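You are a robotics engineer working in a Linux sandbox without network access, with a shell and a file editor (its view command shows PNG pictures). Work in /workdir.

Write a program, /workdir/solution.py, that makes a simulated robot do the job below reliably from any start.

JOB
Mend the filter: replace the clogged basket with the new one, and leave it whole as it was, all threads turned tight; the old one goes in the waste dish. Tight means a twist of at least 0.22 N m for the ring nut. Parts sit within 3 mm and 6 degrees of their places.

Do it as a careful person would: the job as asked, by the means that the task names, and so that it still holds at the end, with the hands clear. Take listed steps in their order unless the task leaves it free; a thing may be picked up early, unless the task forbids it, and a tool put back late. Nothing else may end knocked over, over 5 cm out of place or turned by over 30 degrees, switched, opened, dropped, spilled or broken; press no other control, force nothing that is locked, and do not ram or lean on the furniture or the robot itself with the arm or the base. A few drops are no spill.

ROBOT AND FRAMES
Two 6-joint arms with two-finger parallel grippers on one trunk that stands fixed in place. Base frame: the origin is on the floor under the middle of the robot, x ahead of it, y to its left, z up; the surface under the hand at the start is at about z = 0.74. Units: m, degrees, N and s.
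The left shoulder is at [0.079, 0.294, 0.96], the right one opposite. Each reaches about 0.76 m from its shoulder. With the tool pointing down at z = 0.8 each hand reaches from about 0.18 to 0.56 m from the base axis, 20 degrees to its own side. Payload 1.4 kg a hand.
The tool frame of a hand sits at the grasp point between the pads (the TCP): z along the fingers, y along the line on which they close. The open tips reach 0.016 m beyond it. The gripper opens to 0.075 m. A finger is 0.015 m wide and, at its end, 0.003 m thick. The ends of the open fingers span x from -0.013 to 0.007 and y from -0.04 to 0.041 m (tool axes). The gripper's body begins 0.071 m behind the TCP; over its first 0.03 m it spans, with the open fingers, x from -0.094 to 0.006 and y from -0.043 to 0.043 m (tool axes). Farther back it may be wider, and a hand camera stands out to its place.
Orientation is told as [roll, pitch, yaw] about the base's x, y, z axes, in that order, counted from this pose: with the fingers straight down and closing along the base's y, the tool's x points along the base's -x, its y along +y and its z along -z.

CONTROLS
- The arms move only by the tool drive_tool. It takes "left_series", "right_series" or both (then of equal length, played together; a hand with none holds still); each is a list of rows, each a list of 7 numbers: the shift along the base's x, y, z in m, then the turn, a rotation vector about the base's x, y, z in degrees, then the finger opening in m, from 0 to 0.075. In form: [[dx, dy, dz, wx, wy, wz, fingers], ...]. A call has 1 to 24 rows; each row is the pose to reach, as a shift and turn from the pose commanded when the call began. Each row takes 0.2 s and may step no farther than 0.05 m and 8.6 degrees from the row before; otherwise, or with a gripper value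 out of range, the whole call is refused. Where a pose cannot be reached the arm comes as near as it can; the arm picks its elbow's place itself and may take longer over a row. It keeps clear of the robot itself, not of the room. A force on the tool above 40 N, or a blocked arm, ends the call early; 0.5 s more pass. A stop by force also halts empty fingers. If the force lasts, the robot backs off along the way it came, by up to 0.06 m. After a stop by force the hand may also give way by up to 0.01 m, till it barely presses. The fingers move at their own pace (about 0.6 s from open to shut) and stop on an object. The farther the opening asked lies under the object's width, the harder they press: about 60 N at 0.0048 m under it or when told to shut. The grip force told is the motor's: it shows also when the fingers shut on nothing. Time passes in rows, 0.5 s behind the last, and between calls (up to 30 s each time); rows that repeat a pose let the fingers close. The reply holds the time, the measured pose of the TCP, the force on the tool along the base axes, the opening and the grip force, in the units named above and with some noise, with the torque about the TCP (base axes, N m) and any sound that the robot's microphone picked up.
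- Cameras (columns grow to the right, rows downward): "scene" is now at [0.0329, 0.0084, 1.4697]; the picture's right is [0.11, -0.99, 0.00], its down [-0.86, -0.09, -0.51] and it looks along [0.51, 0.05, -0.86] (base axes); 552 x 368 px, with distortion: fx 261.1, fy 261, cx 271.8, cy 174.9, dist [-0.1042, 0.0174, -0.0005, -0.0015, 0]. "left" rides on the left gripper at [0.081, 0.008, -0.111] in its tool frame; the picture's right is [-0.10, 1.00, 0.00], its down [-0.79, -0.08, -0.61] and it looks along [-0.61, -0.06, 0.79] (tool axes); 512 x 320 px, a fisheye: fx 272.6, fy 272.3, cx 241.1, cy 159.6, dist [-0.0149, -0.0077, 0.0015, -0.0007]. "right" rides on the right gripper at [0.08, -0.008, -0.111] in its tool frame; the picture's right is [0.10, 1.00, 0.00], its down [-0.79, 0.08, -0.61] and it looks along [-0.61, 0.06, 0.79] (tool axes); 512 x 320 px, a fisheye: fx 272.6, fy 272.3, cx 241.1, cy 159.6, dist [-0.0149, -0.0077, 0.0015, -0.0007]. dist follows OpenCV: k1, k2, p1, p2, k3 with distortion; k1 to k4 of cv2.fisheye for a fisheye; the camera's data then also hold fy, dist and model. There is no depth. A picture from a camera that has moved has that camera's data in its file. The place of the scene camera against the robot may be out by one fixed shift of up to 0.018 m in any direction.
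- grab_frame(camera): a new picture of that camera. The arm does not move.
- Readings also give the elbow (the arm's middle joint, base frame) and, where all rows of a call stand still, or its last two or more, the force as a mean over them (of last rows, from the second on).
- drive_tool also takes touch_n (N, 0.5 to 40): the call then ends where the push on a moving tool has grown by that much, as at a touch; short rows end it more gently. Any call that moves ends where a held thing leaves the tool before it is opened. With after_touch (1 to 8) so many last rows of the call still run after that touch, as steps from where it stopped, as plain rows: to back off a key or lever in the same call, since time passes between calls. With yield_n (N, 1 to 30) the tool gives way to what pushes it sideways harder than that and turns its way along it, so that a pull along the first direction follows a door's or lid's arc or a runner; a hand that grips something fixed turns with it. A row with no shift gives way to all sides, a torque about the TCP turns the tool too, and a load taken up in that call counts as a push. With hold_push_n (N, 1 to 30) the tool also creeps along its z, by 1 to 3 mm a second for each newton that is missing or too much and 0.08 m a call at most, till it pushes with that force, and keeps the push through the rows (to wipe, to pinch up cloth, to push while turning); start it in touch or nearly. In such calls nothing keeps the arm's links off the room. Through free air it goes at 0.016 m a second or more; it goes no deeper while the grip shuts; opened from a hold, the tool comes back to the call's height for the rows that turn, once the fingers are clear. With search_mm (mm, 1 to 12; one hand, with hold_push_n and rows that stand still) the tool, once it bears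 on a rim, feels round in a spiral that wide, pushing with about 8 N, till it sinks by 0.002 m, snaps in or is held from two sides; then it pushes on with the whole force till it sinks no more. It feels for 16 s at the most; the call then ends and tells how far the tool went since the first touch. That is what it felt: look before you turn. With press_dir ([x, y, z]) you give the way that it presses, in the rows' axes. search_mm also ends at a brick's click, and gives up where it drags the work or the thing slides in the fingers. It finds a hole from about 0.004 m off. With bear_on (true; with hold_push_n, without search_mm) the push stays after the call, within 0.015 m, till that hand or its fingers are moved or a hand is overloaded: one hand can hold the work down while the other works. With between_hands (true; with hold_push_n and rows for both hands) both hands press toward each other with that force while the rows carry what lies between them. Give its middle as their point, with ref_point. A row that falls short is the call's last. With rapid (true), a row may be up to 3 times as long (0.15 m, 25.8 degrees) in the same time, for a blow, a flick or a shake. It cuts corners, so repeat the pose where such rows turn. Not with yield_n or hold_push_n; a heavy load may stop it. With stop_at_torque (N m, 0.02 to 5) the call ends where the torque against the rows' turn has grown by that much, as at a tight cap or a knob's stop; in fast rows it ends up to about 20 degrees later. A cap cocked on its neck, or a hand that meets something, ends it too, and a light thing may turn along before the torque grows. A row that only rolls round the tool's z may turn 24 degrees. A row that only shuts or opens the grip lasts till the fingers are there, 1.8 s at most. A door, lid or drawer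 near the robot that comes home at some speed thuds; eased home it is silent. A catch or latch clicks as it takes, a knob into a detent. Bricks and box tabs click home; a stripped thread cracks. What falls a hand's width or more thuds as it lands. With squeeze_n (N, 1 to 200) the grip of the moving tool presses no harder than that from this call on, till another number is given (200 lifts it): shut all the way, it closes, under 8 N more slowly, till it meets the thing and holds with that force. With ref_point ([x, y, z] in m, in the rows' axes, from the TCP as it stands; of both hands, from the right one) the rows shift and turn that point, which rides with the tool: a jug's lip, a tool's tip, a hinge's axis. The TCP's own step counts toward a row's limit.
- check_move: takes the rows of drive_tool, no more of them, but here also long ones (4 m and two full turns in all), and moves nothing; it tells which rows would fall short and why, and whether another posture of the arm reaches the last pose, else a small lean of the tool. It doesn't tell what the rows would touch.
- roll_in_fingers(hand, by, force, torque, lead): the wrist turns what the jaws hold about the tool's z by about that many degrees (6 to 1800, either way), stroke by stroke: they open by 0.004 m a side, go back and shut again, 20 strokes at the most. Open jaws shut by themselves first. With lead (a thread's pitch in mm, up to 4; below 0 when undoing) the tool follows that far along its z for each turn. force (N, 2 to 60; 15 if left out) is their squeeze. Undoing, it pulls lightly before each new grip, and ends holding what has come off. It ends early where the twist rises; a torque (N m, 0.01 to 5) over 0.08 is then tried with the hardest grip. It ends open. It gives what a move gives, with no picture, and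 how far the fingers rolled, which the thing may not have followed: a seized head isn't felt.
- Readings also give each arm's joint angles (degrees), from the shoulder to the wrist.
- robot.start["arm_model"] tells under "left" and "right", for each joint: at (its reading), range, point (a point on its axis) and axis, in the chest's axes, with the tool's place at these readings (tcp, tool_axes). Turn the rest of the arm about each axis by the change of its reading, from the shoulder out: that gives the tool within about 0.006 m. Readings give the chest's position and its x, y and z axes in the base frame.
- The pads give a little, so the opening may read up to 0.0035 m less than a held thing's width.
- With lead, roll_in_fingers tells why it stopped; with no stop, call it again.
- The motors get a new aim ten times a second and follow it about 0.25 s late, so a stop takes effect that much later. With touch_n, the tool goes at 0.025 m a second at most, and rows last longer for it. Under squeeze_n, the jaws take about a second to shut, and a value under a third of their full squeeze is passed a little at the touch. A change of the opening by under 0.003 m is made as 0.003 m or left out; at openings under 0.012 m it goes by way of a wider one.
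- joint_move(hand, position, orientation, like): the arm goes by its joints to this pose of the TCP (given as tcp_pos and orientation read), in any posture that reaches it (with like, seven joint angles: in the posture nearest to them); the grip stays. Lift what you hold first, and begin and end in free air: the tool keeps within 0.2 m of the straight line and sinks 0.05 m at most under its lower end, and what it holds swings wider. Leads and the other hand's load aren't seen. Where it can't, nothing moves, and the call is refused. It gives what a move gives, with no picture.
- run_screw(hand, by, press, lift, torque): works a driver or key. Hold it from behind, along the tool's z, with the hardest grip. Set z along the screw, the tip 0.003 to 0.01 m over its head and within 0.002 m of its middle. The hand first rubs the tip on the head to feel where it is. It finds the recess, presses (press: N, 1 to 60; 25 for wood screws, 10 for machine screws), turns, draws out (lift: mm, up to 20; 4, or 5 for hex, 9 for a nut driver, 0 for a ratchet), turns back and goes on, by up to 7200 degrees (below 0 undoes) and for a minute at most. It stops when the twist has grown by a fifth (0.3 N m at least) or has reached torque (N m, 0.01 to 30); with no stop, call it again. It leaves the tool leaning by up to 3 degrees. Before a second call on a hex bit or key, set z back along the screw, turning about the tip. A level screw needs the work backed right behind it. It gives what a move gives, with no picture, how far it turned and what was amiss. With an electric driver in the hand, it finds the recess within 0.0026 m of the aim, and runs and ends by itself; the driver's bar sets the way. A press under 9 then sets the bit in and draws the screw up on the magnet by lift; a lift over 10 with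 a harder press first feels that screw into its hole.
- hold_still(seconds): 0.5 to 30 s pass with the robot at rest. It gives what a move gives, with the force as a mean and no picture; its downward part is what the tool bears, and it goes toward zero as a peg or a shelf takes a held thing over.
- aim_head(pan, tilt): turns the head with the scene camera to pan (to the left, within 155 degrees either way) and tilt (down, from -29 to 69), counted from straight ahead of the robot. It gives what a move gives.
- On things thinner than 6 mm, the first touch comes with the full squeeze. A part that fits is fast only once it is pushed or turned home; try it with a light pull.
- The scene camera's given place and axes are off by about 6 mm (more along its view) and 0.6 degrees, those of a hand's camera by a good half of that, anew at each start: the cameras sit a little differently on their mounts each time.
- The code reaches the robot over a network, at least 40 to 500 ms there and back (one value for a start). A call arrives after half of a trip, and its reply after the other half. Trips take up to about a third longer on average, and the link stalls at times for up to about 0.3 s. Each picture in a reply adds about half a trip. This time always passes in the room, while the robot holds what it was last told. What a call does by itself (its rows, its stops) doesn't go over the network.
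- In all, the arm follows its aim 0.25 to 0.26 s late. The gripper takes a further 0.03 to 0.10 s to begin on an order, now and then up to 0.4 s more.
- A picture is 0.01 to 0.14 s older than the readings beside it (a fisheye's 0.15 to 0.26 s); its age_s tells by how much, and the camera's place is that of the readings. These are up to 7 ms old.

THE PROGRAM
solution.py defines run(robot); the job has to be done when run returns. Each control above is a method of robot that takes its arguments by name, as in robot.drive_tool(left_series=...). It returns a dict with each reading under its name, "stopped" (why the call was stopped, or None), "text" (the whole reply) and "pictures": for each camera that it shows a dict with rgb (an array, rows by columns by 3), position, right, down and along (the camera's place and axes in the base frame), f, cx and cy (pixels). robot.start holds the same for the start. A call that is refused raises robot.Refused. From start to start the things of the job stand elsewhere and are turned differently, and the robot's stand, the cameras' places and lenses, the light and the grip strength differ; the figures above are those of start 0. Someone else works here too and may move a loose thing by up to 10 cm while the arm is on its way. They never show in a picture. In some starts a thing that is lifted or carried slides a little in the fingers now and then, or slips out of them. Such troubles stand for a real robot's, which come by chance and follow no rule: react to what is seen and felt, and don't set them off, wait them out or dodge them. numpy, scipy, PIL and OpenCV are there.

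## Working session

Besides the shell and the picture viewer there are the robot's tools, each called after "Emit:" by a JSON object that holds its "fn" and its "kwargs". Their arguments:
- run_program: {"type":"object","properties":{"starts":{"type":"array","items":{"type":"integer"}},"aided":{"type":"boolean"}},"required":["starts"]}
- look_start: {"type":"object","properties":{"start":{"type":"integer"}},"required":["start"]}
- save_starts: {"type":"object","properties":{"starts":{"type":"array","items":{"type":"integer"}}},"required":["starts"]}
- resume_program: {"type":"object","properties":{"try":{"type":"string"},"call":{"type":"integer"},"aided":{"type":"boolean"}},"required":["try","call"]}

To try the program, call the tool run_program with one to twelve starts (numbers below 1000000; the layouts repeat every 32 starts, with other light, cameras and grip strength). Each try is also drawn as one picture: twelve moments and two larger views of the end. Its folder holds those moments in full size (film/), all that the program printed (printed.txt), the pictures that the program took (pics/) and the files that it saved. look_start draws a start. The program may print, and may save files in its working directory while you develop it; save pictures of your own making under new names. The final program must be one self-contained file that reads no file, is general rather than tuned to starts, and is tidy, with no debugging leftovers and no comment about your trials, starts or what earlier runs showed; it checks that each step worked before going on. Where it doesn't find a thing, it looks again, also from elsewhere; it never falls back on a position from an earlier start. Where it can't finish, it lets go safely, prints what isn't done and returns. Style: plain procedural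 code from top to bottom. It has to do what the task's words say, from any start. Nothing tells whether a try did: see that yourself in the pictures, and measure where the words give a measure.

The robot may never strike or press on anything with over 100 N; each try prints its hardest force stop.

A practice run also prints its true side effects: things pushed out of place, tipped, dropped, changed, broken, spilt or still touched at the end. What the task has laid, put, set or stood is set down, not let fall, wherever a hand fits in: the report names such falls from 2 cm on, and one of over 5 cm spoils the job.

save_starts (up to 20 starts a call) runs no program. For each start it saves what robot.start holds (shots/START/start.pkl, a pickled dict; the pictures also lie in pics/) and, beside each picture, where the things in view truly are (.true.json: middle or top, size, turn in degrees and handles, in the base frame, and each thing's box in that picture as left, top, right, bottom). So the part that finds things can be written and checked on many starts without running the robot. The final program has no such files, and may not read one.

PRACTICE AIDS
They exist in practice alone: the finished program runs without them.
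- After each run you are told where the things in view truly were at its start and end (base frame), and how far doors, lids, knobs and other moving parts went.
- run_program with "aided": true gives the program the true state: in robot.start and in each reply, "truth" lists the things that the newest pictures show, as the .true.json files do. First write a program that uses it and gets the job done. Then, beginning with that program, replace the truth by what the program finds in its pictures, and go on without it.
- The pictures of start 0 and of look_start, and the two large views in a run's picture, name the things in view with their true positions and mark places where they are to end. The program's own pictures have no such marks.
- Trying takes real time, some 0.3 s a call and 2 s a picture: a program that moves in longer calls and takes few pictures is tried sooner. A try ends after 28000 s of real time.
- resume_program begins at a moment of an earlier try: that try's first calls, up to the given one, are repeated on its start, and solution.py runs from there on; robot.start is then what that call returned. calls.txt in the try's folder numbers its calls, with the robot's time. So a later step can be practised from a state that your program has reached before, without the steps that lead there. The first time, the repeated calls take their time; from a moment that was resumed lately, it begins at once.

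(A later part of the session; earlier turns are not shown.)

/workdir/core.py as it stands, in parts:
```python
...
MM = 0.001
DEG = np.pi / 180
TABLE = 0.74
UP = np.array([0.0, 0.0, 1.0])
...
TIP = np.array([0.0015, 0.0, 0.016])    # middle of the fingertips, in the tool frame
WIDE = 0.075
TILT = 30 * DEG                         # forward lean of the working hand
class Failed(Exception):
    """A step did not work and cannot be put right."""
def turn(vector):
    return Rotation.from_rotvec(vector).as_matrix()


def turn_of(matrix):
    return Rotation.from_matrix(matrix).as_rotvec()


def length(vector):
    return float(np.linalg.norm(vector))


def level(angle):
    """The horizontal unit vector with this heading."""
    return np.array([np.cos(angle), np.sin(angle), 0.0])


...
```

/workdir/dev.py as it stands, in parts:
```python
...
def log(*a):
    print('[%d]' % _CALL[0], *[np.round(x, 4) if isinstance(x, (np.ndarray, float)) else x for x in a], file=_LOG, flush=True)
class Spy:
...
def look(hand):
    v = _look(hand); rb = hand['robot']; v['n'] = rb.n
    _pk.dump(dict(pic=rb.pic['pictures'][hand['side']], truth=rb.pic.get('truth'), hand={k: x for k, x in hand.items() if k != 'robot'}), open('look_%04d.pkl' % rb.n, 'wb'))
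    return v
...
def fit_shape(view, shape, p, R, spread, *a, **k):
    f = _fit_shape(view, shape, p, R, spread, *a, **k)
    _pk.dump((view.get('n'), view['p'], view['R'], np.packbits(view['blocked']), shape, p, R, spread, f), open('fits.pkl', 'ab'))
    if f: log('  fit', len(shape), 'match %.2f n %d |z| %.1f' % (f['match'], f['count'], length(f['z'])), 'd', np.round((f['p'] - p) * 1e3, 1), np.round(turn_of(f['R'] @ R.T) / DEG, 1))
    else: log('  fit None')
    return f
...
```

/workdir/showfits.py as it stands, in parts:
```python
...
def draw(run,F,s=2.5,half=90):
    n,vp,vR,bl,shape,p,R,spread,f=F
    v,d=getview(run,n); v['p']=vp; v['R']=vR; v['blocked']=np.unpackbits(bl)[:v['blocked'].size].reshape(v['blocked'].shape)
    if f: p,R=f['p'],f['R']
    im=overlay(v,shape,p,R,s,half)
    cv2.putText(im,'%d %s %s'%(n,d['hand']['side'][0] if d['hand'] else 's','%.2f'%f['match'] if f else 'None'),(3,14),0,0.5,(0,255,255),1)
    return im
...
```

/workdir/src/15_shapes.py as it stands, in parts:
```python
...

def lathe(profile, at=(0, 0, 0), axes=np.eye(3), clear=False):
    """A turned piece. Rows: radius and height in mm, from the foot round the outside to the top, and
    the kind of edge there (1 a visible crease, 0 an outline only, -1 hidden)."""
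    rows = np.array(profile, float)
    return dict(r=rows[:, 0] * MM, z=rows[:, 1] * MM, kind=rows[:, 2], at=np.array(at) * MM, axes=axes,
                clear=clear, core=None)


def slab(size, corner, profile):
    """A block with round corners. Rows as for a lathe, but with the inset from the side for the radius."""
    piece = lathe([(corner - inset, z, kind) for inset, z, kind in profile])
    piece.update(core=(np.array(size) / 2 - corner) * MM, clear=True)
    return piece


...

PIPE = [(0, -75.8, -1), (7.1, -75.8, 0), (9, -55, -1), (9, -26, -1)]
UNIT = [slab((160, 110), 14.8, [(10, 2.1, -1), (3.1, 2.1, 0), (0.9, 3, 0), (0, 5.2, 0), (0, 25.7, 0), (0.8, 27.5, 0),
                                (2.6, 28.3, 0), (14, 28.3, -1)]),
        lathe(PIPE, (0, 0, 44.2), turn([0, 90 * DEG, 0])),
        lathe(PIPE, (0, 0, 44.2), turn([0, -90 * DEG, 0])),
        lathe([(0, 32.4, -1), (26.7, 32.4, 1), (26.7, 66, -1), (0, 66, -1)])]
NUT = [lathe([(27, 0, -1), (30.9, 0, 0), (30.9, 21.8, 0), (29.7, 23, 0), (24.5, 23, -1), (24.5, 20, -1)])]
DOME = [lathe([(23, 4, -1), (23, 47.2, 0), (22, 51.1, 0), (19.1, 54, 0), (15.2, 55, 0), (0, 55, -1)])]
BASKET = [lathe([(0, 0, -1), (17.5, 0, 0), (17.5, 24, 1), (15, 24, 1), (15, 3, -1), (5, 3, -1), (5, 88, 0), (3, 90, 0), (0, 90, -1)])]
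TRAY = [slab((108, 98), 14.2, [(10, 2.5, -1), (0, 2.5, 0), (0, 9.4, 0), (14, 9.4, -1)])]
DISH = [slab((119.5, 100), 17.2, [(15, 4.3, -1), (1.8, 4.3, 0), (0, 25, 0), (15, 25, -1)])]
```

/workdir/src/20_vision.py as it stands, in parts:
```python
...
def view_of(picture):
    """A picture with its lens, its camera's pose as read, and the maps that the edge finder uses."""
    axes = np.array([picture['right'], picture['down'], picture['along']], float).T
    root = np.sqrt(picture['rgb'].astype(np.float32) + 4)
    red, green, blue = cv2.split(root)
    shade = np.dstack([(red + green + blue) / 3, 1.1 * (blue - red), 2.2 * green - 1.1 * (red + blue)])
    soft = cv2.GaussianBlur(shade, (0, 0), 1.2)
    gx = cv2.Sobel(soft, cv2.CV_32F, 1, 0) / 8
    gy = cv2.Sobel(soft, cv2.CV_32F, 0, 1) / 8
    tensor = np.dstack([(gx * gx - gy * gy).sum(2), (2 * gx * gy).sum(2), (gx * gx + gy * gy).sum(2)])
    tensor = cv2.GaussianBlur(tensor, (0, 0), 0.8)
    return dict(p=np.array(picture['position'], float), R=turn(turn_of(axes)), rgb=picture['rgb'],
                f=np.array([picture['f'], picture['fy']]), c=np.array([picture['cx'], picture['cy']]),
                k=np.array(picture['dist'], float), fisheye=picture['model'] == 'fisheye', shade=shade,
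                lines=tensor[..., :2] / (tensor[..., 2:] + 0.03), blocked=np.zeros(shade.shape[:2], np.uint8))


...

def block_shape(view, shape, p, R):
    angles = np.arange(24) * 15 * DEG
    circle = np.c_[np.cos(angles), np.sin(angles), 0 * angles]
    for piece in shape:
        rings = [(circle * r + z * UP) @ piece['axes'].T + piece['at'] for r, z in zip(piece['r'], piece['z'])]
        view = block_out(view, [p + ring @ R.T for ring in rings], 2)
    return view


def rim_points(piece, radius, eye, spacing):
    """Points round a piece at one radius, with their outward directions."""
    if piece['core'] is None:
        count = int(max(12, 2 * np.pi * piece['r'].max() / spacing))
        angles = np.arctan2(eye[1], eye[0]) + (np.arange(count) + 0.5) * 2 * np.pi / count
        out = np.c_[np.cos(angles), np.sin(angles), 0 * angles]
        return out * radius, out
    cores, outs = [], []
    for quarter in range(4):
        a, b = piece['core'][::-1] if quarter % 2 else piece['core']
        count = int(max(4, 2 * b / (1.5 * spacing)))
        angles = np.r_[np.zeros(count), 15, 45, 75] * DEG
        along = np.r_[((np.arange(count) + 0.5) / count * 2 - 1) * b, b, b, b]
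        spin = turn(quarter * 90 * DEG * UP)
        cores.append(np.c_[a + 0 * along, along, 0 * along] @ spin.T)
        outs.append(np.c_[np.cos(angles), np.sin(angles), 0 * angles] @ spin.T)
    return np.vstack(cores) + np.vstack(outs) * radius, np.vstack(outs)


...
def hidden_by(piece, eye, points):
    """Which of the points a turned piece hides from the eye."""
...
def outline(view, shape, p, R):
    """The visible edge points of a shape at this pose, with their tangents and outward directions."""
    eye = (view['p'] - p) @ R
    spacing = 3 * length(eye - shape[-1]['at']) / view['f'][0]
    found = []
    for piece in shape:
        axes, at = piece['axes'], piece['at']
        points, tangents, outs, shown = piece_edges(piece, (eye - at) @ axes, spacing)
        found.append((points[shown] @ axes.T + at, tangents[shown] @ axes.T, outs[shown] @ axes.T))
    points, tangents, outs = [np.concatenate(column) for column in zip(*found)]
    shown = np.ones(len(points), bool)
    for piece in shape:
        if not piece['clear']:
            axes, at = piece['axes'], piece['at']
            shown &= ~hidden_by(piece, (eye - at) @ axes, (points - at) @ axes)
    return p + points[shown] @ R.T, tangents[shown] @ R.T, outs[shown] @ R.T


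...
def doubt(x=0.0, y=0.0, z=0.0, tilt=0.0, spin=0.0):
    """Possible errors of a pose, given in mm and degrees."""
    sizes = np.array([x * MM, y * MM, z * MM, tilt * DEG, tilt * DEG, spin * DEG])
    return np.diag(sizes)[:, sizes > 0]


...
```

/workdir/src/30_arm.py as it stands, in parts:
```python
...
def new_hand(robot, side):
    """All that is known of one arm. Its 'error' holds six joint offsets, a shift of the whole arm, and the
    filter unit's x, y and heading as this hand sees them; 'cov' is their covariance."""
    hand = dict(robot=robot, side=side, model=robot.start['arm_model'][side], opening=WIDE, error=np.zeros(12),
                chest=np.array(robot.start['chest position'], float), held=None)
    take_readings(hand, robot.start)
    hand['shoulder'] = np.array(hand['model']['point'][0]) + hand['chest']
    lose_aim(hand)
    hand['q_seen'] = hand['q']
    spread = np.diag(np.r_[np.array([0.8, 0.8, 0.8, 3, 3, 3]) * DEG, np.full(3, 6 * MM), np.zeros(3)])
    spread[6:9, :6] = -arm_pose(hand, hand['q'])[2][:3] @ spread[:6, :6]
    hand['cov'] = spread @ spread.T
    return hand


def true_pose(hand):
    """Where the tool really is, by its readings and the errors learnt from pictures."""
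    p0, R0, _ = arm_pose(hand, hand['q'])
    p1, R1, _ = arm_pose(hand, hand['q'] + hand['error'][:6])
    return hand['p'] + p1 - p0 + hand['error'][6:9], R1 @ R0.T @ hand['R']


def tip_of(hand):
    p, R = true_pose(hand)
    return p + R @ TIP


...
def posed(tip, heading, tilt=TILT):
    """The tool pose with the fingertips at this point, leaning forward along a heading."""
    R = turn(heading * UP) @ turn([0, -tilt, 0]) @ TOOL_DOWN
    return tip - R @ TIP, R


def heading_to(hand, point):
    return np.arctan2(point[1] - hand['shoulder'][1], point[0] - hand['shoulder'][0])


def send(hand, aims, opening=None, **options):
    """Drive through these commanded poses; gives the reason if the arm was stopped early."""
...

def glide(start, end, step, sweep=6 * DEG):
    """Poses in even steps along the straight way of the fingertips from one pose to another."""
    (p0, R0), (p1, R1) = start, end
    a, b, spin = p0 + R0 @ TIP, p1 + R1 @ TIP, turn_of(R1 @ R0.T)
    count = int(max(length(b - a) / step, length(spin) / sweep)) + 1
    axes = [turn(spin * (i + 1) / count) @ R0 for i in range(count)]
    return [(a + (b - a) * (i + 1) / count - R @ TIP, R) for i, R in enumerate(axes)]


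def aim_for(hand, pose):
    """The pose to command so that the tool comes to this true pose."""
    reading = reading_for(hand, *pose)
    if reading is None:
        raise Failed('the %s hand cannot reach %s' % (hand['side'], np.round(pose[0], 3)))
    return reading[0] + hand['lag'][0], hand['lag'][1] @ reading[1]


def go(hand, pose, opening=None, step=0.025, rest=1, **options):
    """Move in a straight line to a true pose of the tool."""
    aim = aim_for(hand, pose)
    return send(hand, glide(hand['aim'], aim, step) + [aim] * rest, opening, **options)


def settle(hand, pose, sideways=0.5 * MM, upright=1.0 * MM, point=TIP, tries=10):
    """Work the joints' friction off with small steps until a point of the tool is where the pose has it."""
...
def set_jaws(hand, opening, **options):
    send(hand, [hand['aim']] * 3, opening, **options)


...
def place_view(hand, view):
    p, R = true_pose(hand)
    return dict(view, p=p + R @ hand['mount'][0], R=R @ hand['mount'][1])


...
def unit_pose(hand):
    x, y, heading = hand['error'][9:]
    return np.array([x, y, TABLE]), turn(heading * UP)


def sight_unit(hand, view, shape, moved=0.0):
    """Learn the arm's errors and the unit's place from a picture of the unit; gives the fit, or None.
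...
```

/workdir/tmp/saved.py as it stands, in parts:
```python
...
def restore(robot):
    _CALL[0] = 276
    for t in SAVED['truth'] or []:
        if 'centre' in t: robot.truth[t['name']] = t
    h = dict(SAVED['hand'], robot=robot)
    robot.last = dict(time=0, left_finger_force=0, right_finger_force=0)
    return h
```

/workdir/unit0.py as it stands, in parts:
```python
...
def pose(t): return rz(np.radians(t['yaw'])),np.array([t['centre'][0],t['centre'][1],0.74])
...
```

```bash
cd /workdir && cat runs/013_start4/log.txt | cut -c1-200
```

```text
[1] [0.06   0.3002 0.    ]
[1] 10 0.745 ["0.32 t's body", "0.22 t's body", "0.20 t's body", "0.26 t's body", "0.22 t's body", "0.16 t's body"]
[1] 10 0.81 ["0.31 t's body", "0.17 t's body", "0.17 t's body", "0.17 t's body", "0.13 t's body", "0.16 t's body"]
[1] 10 0.92 ["0.13 t's body", "0.13 t's body", "0.13 t's body", "0.13 t's body", 'ok', 'ok']
[1] 20 0.745 ["0.34 t's body", "0.25 t's body", "0.23 t's body", "0.29 t's body", "0.25 t's body", "0.17 t's body"]
[1] 20 0.81 ["0.31 t's body", "0.17 t's body", "0.17 t's body", "0.17 t's body", "0.14 t's body", "0.16 t's body"]
[1] 20 0.92 ["0.17 t's body", "0.17 t's body", "0.17 t's body", "0.17 t's body", 'ok', 'ok']
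[1] 30 0.745 ["0.35 t's body", "0.26 t's body", "0.25 t's body", "0.31 t's body", "0.26 t's body", "0.19 t's body"]
[1] 30 0.81 ["0.32 t's body", "0.19 t's body", "0.19 t's body", "0.20 t's body", "0.17 t's body", "0.17 t's body"]
[1] 30 0.92 ["0.20 t's body", "0.20 t's body", "0.20 t's body", "0.20 t's body", 'ok', 'ok']
[1] 45 0.745 ["0.37 t's body", "0.28 t's body", "0.26 t's body", "0.32 t's body", "0.28 t's body", "0.19 t's body"]
[1] 45 0.81 ["0.37 t's body", "0.28 t's body", "0.26 t's body", "0.32 t's body", "0.28 t's body", "0.19 t's body"]
[1] 45 0.92 ["0.23 t's body", "0.23 t's body", "0.23 t's body", "0.23 t's body", "0.13 t's body", "0.13 t's body"]
[1] 60 0.745 ["0.38 t's body", '0.31 houlder)', '0.31 houlder)', '0.31 houlder)', "0.26 t's body", "0.19 t's body"]
[1] 60 0.81 ["0.38 t's body", '0.29 houlder)', '0.29 houlder)', "0.32 t's body", "0.28 t's body", "0.19 t's body"]
[1] 60 0.92 ["0.22 t's body", "0.22 t's body", "0.22 t's body", "0.22 t's body", "0.14 t's body", "0.14 t's body"]
```

```bash
cd /workdir && python3 - <<'E'
s=open('src/15_shapes.py').read()
i=s.index("PIPE = [")
s=s[:i]+'''PIPE = [(0, -75.8, -1), (7.1, -75.8, 0), (9, -55, -1), (9, -26, -1)]
UNIT = [slab((160, 110), 14.8, [(10, 2.1, -1), (3.1, 2.1, 0), (0.9, 3, 0), (0, 5.2, 0), (0, 25.7, 0), (0.8, 27.5, 0),
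                                (2.6, 28.3, 0), (14, 28.3, -1)]),
        lathe(PIPE, (0, 0, 44.2), turn([0, 90 * DEG, 0])),
        lathe(PIPE, (0, 0, 44.2), turn([0, -90 * DEG, 0])),
        lathe([(0, 32.4, -1), (26.65, 32.4, 1), (26.65, 73.5, -1), (26.2, 73.5, -1)]),
        lathe([(20.7, 73.5, -1), (26.2, 73.5, 1), (26.2, 79.9, 0), (20.7, 79.9, -1)]),
        lathe([(18.2, 79.9, -1), (20.7, 79.9, 1), (20.7, 85.4, 0), (18.2, 85.4, 0), (18.2, 36, -1), (0, 36, -1)])]
NUT = [lathe([(27, 0, -1), (31, 0, 0), (31, 21.8, 0), (30.5, 22.3, 0), (23.9, 22.3, 0), (23.9, 19, -1), (27, 19, -1),
              (27, 0, -1)])]
DOME = [lathe([(21, 0, -1), (26.15, 0, 1), (26.15, 3.6, 0), (22.8, 3.6, -1), (22.8, 49.1, 0), (21.9, 52.5, 0),
               (19.4, 54.9, 0), (16, 55.8, 0), (0, 55.8, -1)])]
CONE = [lathe([(6, 0, -1), (16.15, 0, 0), (16.15, 1.7, 0), (9.5, 7.1, -1), (9.5, 18.8, 0), (6, 18.8, 0), (6, 0, -1)])]
STRAINER = [lathe([(6, 0, -1), (17.05, 0, 0), (17.05, 3.7, 0), (8.75, 3.7, -1), (8.75, 43.4, 0), (5.9, 43.4, 0),
                   (5.9, 0, -1)])]
BASKET = [lathe([(0, 0, -1), (17.1, 0, 0), (17.1, 23.3, 0), (14.5, 23.3, 0), (14.5, 3, -1), (5.3, 3, -1), (5.3, 85.2, 0),
                 (4.7, 87.5, 0), (3, 89.2, 0), (0.7, 89.8, 0), (0, 89.8, -1)])]
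TRAY = [slab((108, 98), 14.2, [(10, 2.5, -1), (0, 2.5, 0), (0, 9.4, 0), (14, 9.4, -1)])]
DISH = [slab((119.5, 100), 17.2, [(15, 4.3, -1), (1.8, 4.3, 0), (0, 25, 0), (15, 25, -1)])]


def part(shape, seat, gates, grip, width, squeeze):
    """A loose part. In mm: the height of its foot over the table when mounted, the heights at which the foot first
    and last passes something on its way there, how far above the foot the fingertips go, and its width there."""
    return dict(shape=shape, seat=seat * MM, gates=np.array(gates) * MM, grip=grip * MM, width=width * MM,
                squeeze=squeeze, radius=shape[0]['r'].max(), height=shape[0]['z'].max())


PARTS = {'ring nut': part(NUT, 71, (136, 84), 4, 61.2, 20),
         'dome': part(DOME, 80.3, (126, 85.4), 17, 46, 15),
         'splash cone': part(CONE, 103.7, (126, 126), 9.5, 18.7, 12),
         'strainer': part(STRAINER, 60, (126, 85.4), 29, 17.3, 12),
         'clogged basket': part(BASKET, 36, (85.4, 85.4), 65, 10.4, 15),
         'new basket': part(BASKET, 36, (85.4, 85.4), 65, 10.4, 15)}


'''
open('src/15_shapes.py','w').write(s)

s=open('src/20_vision.py').read()
a=s.index("def block_shape("); b=s.index("def rim_points")
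s=s[:a]+'''def placed(shape, p, R):
    """The pieces of a shape at this pose."""
    return [dict(piece, at=p + R @ piece['at'], axes=R @ piece['axes']) for piece in shape]


'''+s[b:]
s=s.replace("""    shown = np.ones(len(points), bool)
    for piece in shape:
        if not piece['clear']:
            axes, at = piece['axes'], piece['at']
            shown &= ~hidden_by(piece, (eye - at) @ axes, (points - at) @ axes)
    return p + points[shown] @ R.T, tangents[shown] @ R.T, outs[shown] @ R.T
""","""    points = p + points @ R.T
    shown = np.ones(len(points), bool)
    for piece in placed(shape, p, R) + view['solids']:
        if piece['core'] is None:
            axes, at = piece['axes'], piece['at']
            shown &= ~hidden_by(piece, (view['p'] - at) @ axes, (points - at) @ axes)
    return points[shown], tangents[shown] @ R.T, outs[shown] @ R.T
""")
s=s.replace("blocked=np.zeros(shade.shape[:2], np.uint8))","blocked=np.zeros(shade.shape[:2], np.uint8),\n                solids=[])")
open('src/20_vision.py','w').write(s)
s=open('src/15_shapes.py').read()
s=s.replace(", axes=np.eye(3), clear=False):",", axes=np.eye(3)):").replace("axes=axes,\n                clear=clear, core=None)","axes=axes, core=None)").replace("piece.update(core=(np.array(size) / 2 - corner) * MM, clear=True)\n    return piece","return dict(piece, core=(np.array(size) / 2 - corner) * MM)")
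open('src/15_shapes.py','w').write(s)

s=open('src/30_arm.py').read()
a=s.index("def glide("); b=s.index("def aim_for")
s=s[:a]+'''def glide(hand, start, end, step, sweep=6 * DEG):
    """Poses in even steps from one pose to another, the fingertips keeping their distance from the shoulder."""
    (p0, R0), (p1, R1) = start, end
    tips = p0 + R0 @ TIP, p1 + R1 @ TIP
    swing = heading_to(hand, tips[1]) - heading_to(hand, tips[0])
    a, b = tips[0] - hand['shoulder'], turn(-swing * UP) @ (tips[1] - hand['shoulder'])
    spin = turn_of(turn(-swing * UP) @ R1 @ R0.T)
    count = int(max(1.1 * length(tips[1] - tips[0]) / step, (abs(swing) + length(spin)) / sweep)) + 1
    poses = []
    for share in np.arange(1, count + 1) / count:
        R = turn(share * swing * UP) @ turn(share * spin) @ R0
        poses.append((hand['shoulder'] + turn(share * swing * UP) @ (a + share * (b - a)) - R @ TIP, R))
    return poses


'''+s[b:]
s=s.replace("glide(hand['aim'], aim, step)","glide(hand, hand['aim'], aim, step)").replace('"""Move in a straight line to a true pose of the tool."""','"""Move to a true pose of the tool."""')
s=s.replace("held=None)","held=None, mounted={}, places={})")
open('src/30_arm.py','w').write(s)
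E
cat > src/40_handling.py <<'E'
# ---------------------------------------------------------------- handling parts

def held_pose(hand):
    """Where the foot of the held part is, and the part's axes."""
    p, R = true_pose(hand)
    return p + R @ hand['held']['p'], R @ hand['held']['R']


def solids_of(hand, unit=True, without=None):
    """The unit, the parts on it and the part in the hand, as things that hide others."""
    p, R = unit_pose(hand)
    solids = placed(UNIT, p, R) if unit else []
    for name, height in hand['mounted'].items():
        if name != without:
            solids += placed(PARTS[name]['shape'], p + height * UP, R)
    if hand['held'] and hand['held']['name'] != without:
        solids += placed(PARTS[hand['held']['name']]['shape'], *held_pose(hand))
    return solids


def sight_part(hand, view, name, p, R, spread):
    """The pose of a part near where it is expected, or None if the picture doesn't show it there."""
    view = dict(place_view(hand, view), solids=solids_of(hand, without=name))
    fit = fit_shape(view, PARTS[name]['shape'], p, R, spread, 4)
    return fit if fit and fit['match'] > 0.55 and fit['count'] >= 20 else None


def sight_held(hand, view):
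    """Learn how the part sits in the fingers now. It can slide, and swing about the line on which they close."""
    held = hand['held']
    foot, axes = held_pose(hand)
    tool = true_pose(hand)[1]
    across, ahead = tool[:, 1], np.cross(tool[:, 1], UP)
    lever = foot - tip_of(hand)
    fits = []
    for slide, swing in ((1.0, 0.7), (5.0, 5.0)):
        shifts = [np.r_[way * size * MM, 0, 0, 0] for way, size in ((UP, slide), (ahead, 0.5 + slide / 4), (across, 0.6))]
        turns = [np.r_[np.cross(way, lever), way] * size * DEG for way, size in ((across, swing), (ahead, 0.7))]
        fits.append(sight_part(hand, view, held['name'], foot, axes, np.array(shifts + turns).T))
    tight, loose = fits
    fit = tight if tight and (not loose or loose['score'] < tight['score'] + 5) else loose
    if fit:
        held.update(p=(fit['p'] - true_pose(hand)[0]) @ tool, R=tool.T @ fit['R'])
    return fit


def sight_all(hand, moved=0.3):
    """One picture for the held part and the unit."""
    view = look(hand)
    if hand['held']:
        sight_held(hand, view)
    return sight_unit(hand, dict(view, solids=solids_of(hand, unit=False)), UNIT, moved), view


def carrying(hand, foot):
    """The tool pose that holds the part upright with its foot at this point."""
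    held = hand['held']
    R = posed(foot, heading_to(hand, foot), held['tilt'])[1]
    lean = np.cross(R @ held['R'][:, 2], UP)
    R = turn(lean * np.clip(length(lean) / DEG - 1, 0, 1)) @ R
    return foot - R @ held['p'], R


def nudge(hand, shift):
    p, R = hand['aim']
    return send(hand, [(p + shift, R)])


def sag(hand):
    """How far the command lies below the tool."""
    return hand['p'][2] - hand['aim'][0][2]


def lower(hand, target, step, steer):
    """Lower the held part's foot in steps to the height of the target; gives False if something bears it earlier.
    The tool has to be on its way down already."""
    free = sag(hand)
    while held_pose(hand)[0][2] > target[2]:
        foot = held_pose(hand)[0]
        if nudge(hand, steer * (target - foot) * [1, 1, 0] - step * UP):
            return False
        trace(hand, target)
        if foot[2] - held_pose(hand)[0][2] > 0.7 * step:
            free = sag(hand)
        elif sag(hand) > free + 4 * MM:
            return False
    return True


def over(point, height):
    return np.array([point[0], point[1], TABLE + height])


def rise(hand, height):
    """Straight up, till the fingertips are at least this high over the table."""
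    p, R = true_pose(hand)
    lack = TABLE + height - tip_of(hand)[2]
    if lack > 3 * MM:
        go(hand, (p + lack * UP, R), step=0.012, rest=0)


def grip(hand, name, foot, tilt):
    """Close the fingers, which stand round the part, and note how it sits in them."""
    part = PARTS[name]
    p, R = true_pose(hand)
    set_jaws(hand, 0, squeeze_n=part['squeeze'])
    if abs(hand['width'] - part['width']) > 3 * MM:
        return False
    hand['held'] = dict(name=name, tilt=tilt, p=(foot - p) @ R, R=R.T)
    hand['held']['p'][1] = 0
    hand['mounted'].pop(name, None)
    return True


def release(hand):
    set_jaws(hand, WIDE)
    hand['held'] = None


def take_off(hand, name, tilt=TILT):
    """Grip the top part on the unit."""
    part = PARTS[name]
    rise(hand, 0.15)
    heading = heading_to(hand, unit_pose(hand)[0])
    go(hand, posed(over(unit_pose(hand)[0], 0.15), heading, tilt), WIDE, rest=0)
    go(hand, posed(over(unit_pose(hand)[0], part['seat'] + part['grip'] + 0.004), heading, tilt), step=0.012)
    sight_all(hand, 1.0)
    foot = over(unit_pose(hand)[0], part['seat'])
    settle(hand, posed(foot + part['grip'] * UP, heading, tilt), 0.8 * MM, 1.5 * MM)
    if not grip(hand, name, foot, tilt):
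        raise Failed('could not grip the ' + name)


def draw_out(hand):
    """Lift the held part straight off the unit."""
    part = PARTS[hand['held']['name']]
    p, R = true_pose(hand)
    lift = TABLE + part['gates'][0] + 0.018 - held_pose(hand)[0][2]
    go(hand, (p + lift * UP, R), step=0.004)
    sight_all(hand)


def set_down(hand, spot):
    """Stand the held part on a spot and let go."""
    name = hand['held']['name']
    go(hand, carrying(hand, over(spot, held_pose(hand)[0][2] - TABLE)), rest=0)
    go(hand, carrying(hand, spot + 0.025 * UP), step=0.015)
    sight_held(hand, look(hand))
    go(hand, carrying(hand, spot + 0.003 * UP), step=0.004)
    if lower(hand, spot - 0.012 * UP, 2 * MM, 0):
        raise Failed('nothing bears the ' + name)
    hand['places'][name] = held_pose(hand)[0]
    release(hand)


def fetch(hand, name):
    """Grip a part that stands on the table or the tray."""
    part = PARTS[name]
    foot = hand['places'][name]
    rise(hand, 0.15)
    heading = heading_to(hand, foot)
    go(hand, posed(over(foot - 0.025 * level(heading), 0.15), heading), WIDE, rest=0)
    go(hand, posed(foot - 0.025 * level(heading) + (part['height'] + 0.012) * UP, heading))
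    fit = sight_part(hand, look(hand), name, foot, np.eye(3), doubt(8, 8, 3, 0.4))
    if not fit:
        raise Failed('the %s is not where it was' % name)
    go(hand, posed(fit['p'] + (part['grip'] + 0.004) * UP, heading), step=0.01)
    fit = sight_part(hand, look(hand), name, fit['p'], np.eye(3), doubt(2, 2, 1.5, 0.4))
    settle(hand, posed(fit['p'] + part['grip'] * UP, heading), 0.8 * MM, 1.5 * MM)
    if not grip(hand, name, fit['p'], TILT):
        raise Failed('could not grip the ' + name)
    del hand['places'][name]


def put_on(hand):
    """Lower the held part into its place on the unit."""
    name = hand['held']['name']
    part = PARTS[name]
    first, last = part['gates']
    rise(hand, max(first, 0.1) + 0.02 + part['grip'])
    go(hand, carrying(hand, over(unit_pose(hand)[0], max(first, 0.1) + 0.02)))
    sight_all(hand, 1.0)
    for gate in sorted({first, last}, reverse=True):
        go(hand, carrying(hand, over(unit_pose(hand)[0], gate + 0.009)), step=0.004)
        sight_all(hand)
        tr(hand['robot'], name, 'suction filter unit')
        if not lower(hand, over(unit_pose(hand)[0], gate - 0.003), 1.5 * MM, 0.8):
            log('CAUGHT'); sight_all(hand); trace(hand, unit_pose(hand)[0])
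            raise Failed('caught')
    lower(hand, over(unit_pose(hand)[0], part['seat'] + 0.005), 5 * MM, 0)
    lower(hand, over(unit_pose(hand)[0], part['seat'] - 0.005), 2 * MM, 0)
    sight_all(hand); trace(hand, unit_pose(hand)[0])
    hand['mounted'][name] = part['seat']


E
cat >> dev.py <<'E'
def trace(hand, target):
    foot, axes = held_pose(hand); a = heading_to(hand, foot); M = turn(a * UP)
    log('    foot', np.round(((foot - target) @ M)[:2] * 1e3, 1), 'z %.1f' % ((foot[2] - TABLE) * 1e3), 'lag', np.round((hand['aim'][0] - hand['p']) @ M * 1e3, 1), 'lean', np.round((axes[:, 2] @ M)[:2] / DEG, 1), 'F', np.round(hand['force'] @ M, 1))
E
sed -i "s/view.get('n'), view\['p'\], view\['R'\], np.packbits(view\['blocked'\]), shape/view.get('n'), view['p'], view['R'], (np.packbits(view['blocked']), view['solids']), shape/" dev.py
sed -i "s/v\['blocked'\]=np.unpackbits(bl)/v['solids']=bl[1]; v['blocked']=np.unpackbits(bl[0])/" showfits.py
sed -i 's/src\/\[1-3\]\*.py/src\/*.py/' mk
cat > exp12.py <<'E'
TN = {'dome': 'filter dome', 'strainer': 'coarse strainer'}
_tr = tr
def tr(robot, *names): _tr(robot, *[TN.get(n, n) for n in names])
def run(robot):
    robot = Spy(robot)
    L = restore(robot)
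    L['mounted'] = {n: PARTS[n]['seat'] for n in ('clogged basket', 'strainer', 'splash cone', 'dome')}
    L['places'] = {'new basket': np.array([0.572, 0.335, 0.746])}
    p, R = true_pose(L)
    L['held'] = dict(name='ring nut', tilt=TILT, p=(tip_of(L) - 0.003 * UP - p) @ R, R=R.T)
    draw_out(L)
    set_down(L, np.array([0.45, 0.54, TABLE]))
    for name, spot in (('dome', (0.42, 0.44)), ('splash cone', (0.44, 0.27)), ('strainer', (0.38, 0.35))):
        log('==', name)
        take_off(L, name); draw_out(L); set_down(L, over(spot, 0)); tr(robot, name)
    log('== old')
    take_off(L, 'clogged basket', 40 * DEG); draw_out(L)
    set_down(L, np.array([0.50, -0.105, 0.746]))
    for name in ('new basket', 'strainer', 'splash cone', 'dome', 'ring nut'):
        log('==', name)
        fetch(L, name); put_on(L); release(L); look(L); tr(robot, name, 'suction filter unit')
E
./mkr 009_start4 192 exp12.py
```

```text
(no output)
```

Emit:
{"fn": "resume_program", "kwargs": {"try": "009_start4", "call": 192, "aided": true}}

```text
start 4: the program ran to its end; ended at 804 s after 301 calls; force stops 0; side effects: none; picture: runs/014_start4/film.png
truly, at the start (base frame, m): suction filter unit middle [0.513, 0.132, 0.783], turned -143.0 degrees; new basket middle [0.572, 0.335, 0.791], turned -35.0 degrees; coarse strainer middle [0.513, 0.132, 0.822], turned -143.0 degrees; splash cone middle [0.513, 0.132, 0.853], turned -143.0 degrees; filter dome middle [0.513, 0.132, 0.848], turned -143.0 degrees; ring nut middle [0.513, 0.132, 0.816], turned -143.0 degrees; waste dish top [0.513, -0.121, 0.746], turned -108.0 degrees; blue spares tray middle [0.561, 0.351, 0.745], turned -62.0 degrees; waste dish middle [0.513, -0.121, 0.753], turned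 -108.0 degrees
truly, at the end (base frame, m): suction filter unit middle [0.513, 0.132, 0.783], turned -143.0 degrees; new basket middle [0.513, 0.131, 0.821], turned -60.0 degrees; coarse strainer middle [0.513, 0.132, 0.822], turned -141.0 degrees; splash cone middle [0.513, 0.131, 0.853], turned -142.0 degrees; filter dome middle [0.513, 0.132, 0.848], turned -144.0 degrees; ring nut middle [0.513, 0.132, 0.822], turned -154.0 degrees; clogged basket middle [0.499, -0.104, 0.791], turned -165.0 degrees; waste dish top [0.513, -0.121, 0.746], turned -108.0 degrees; blue spares tray middle [0.561, 0.351, 0.745], turned -62.0 degrees; waste dish middle [0.513, -0.121, 0.753], turned -108.0 degrees; suction filter leaflet middle [0.819, 0.087, 0.873], turned -86.0 degrees
```

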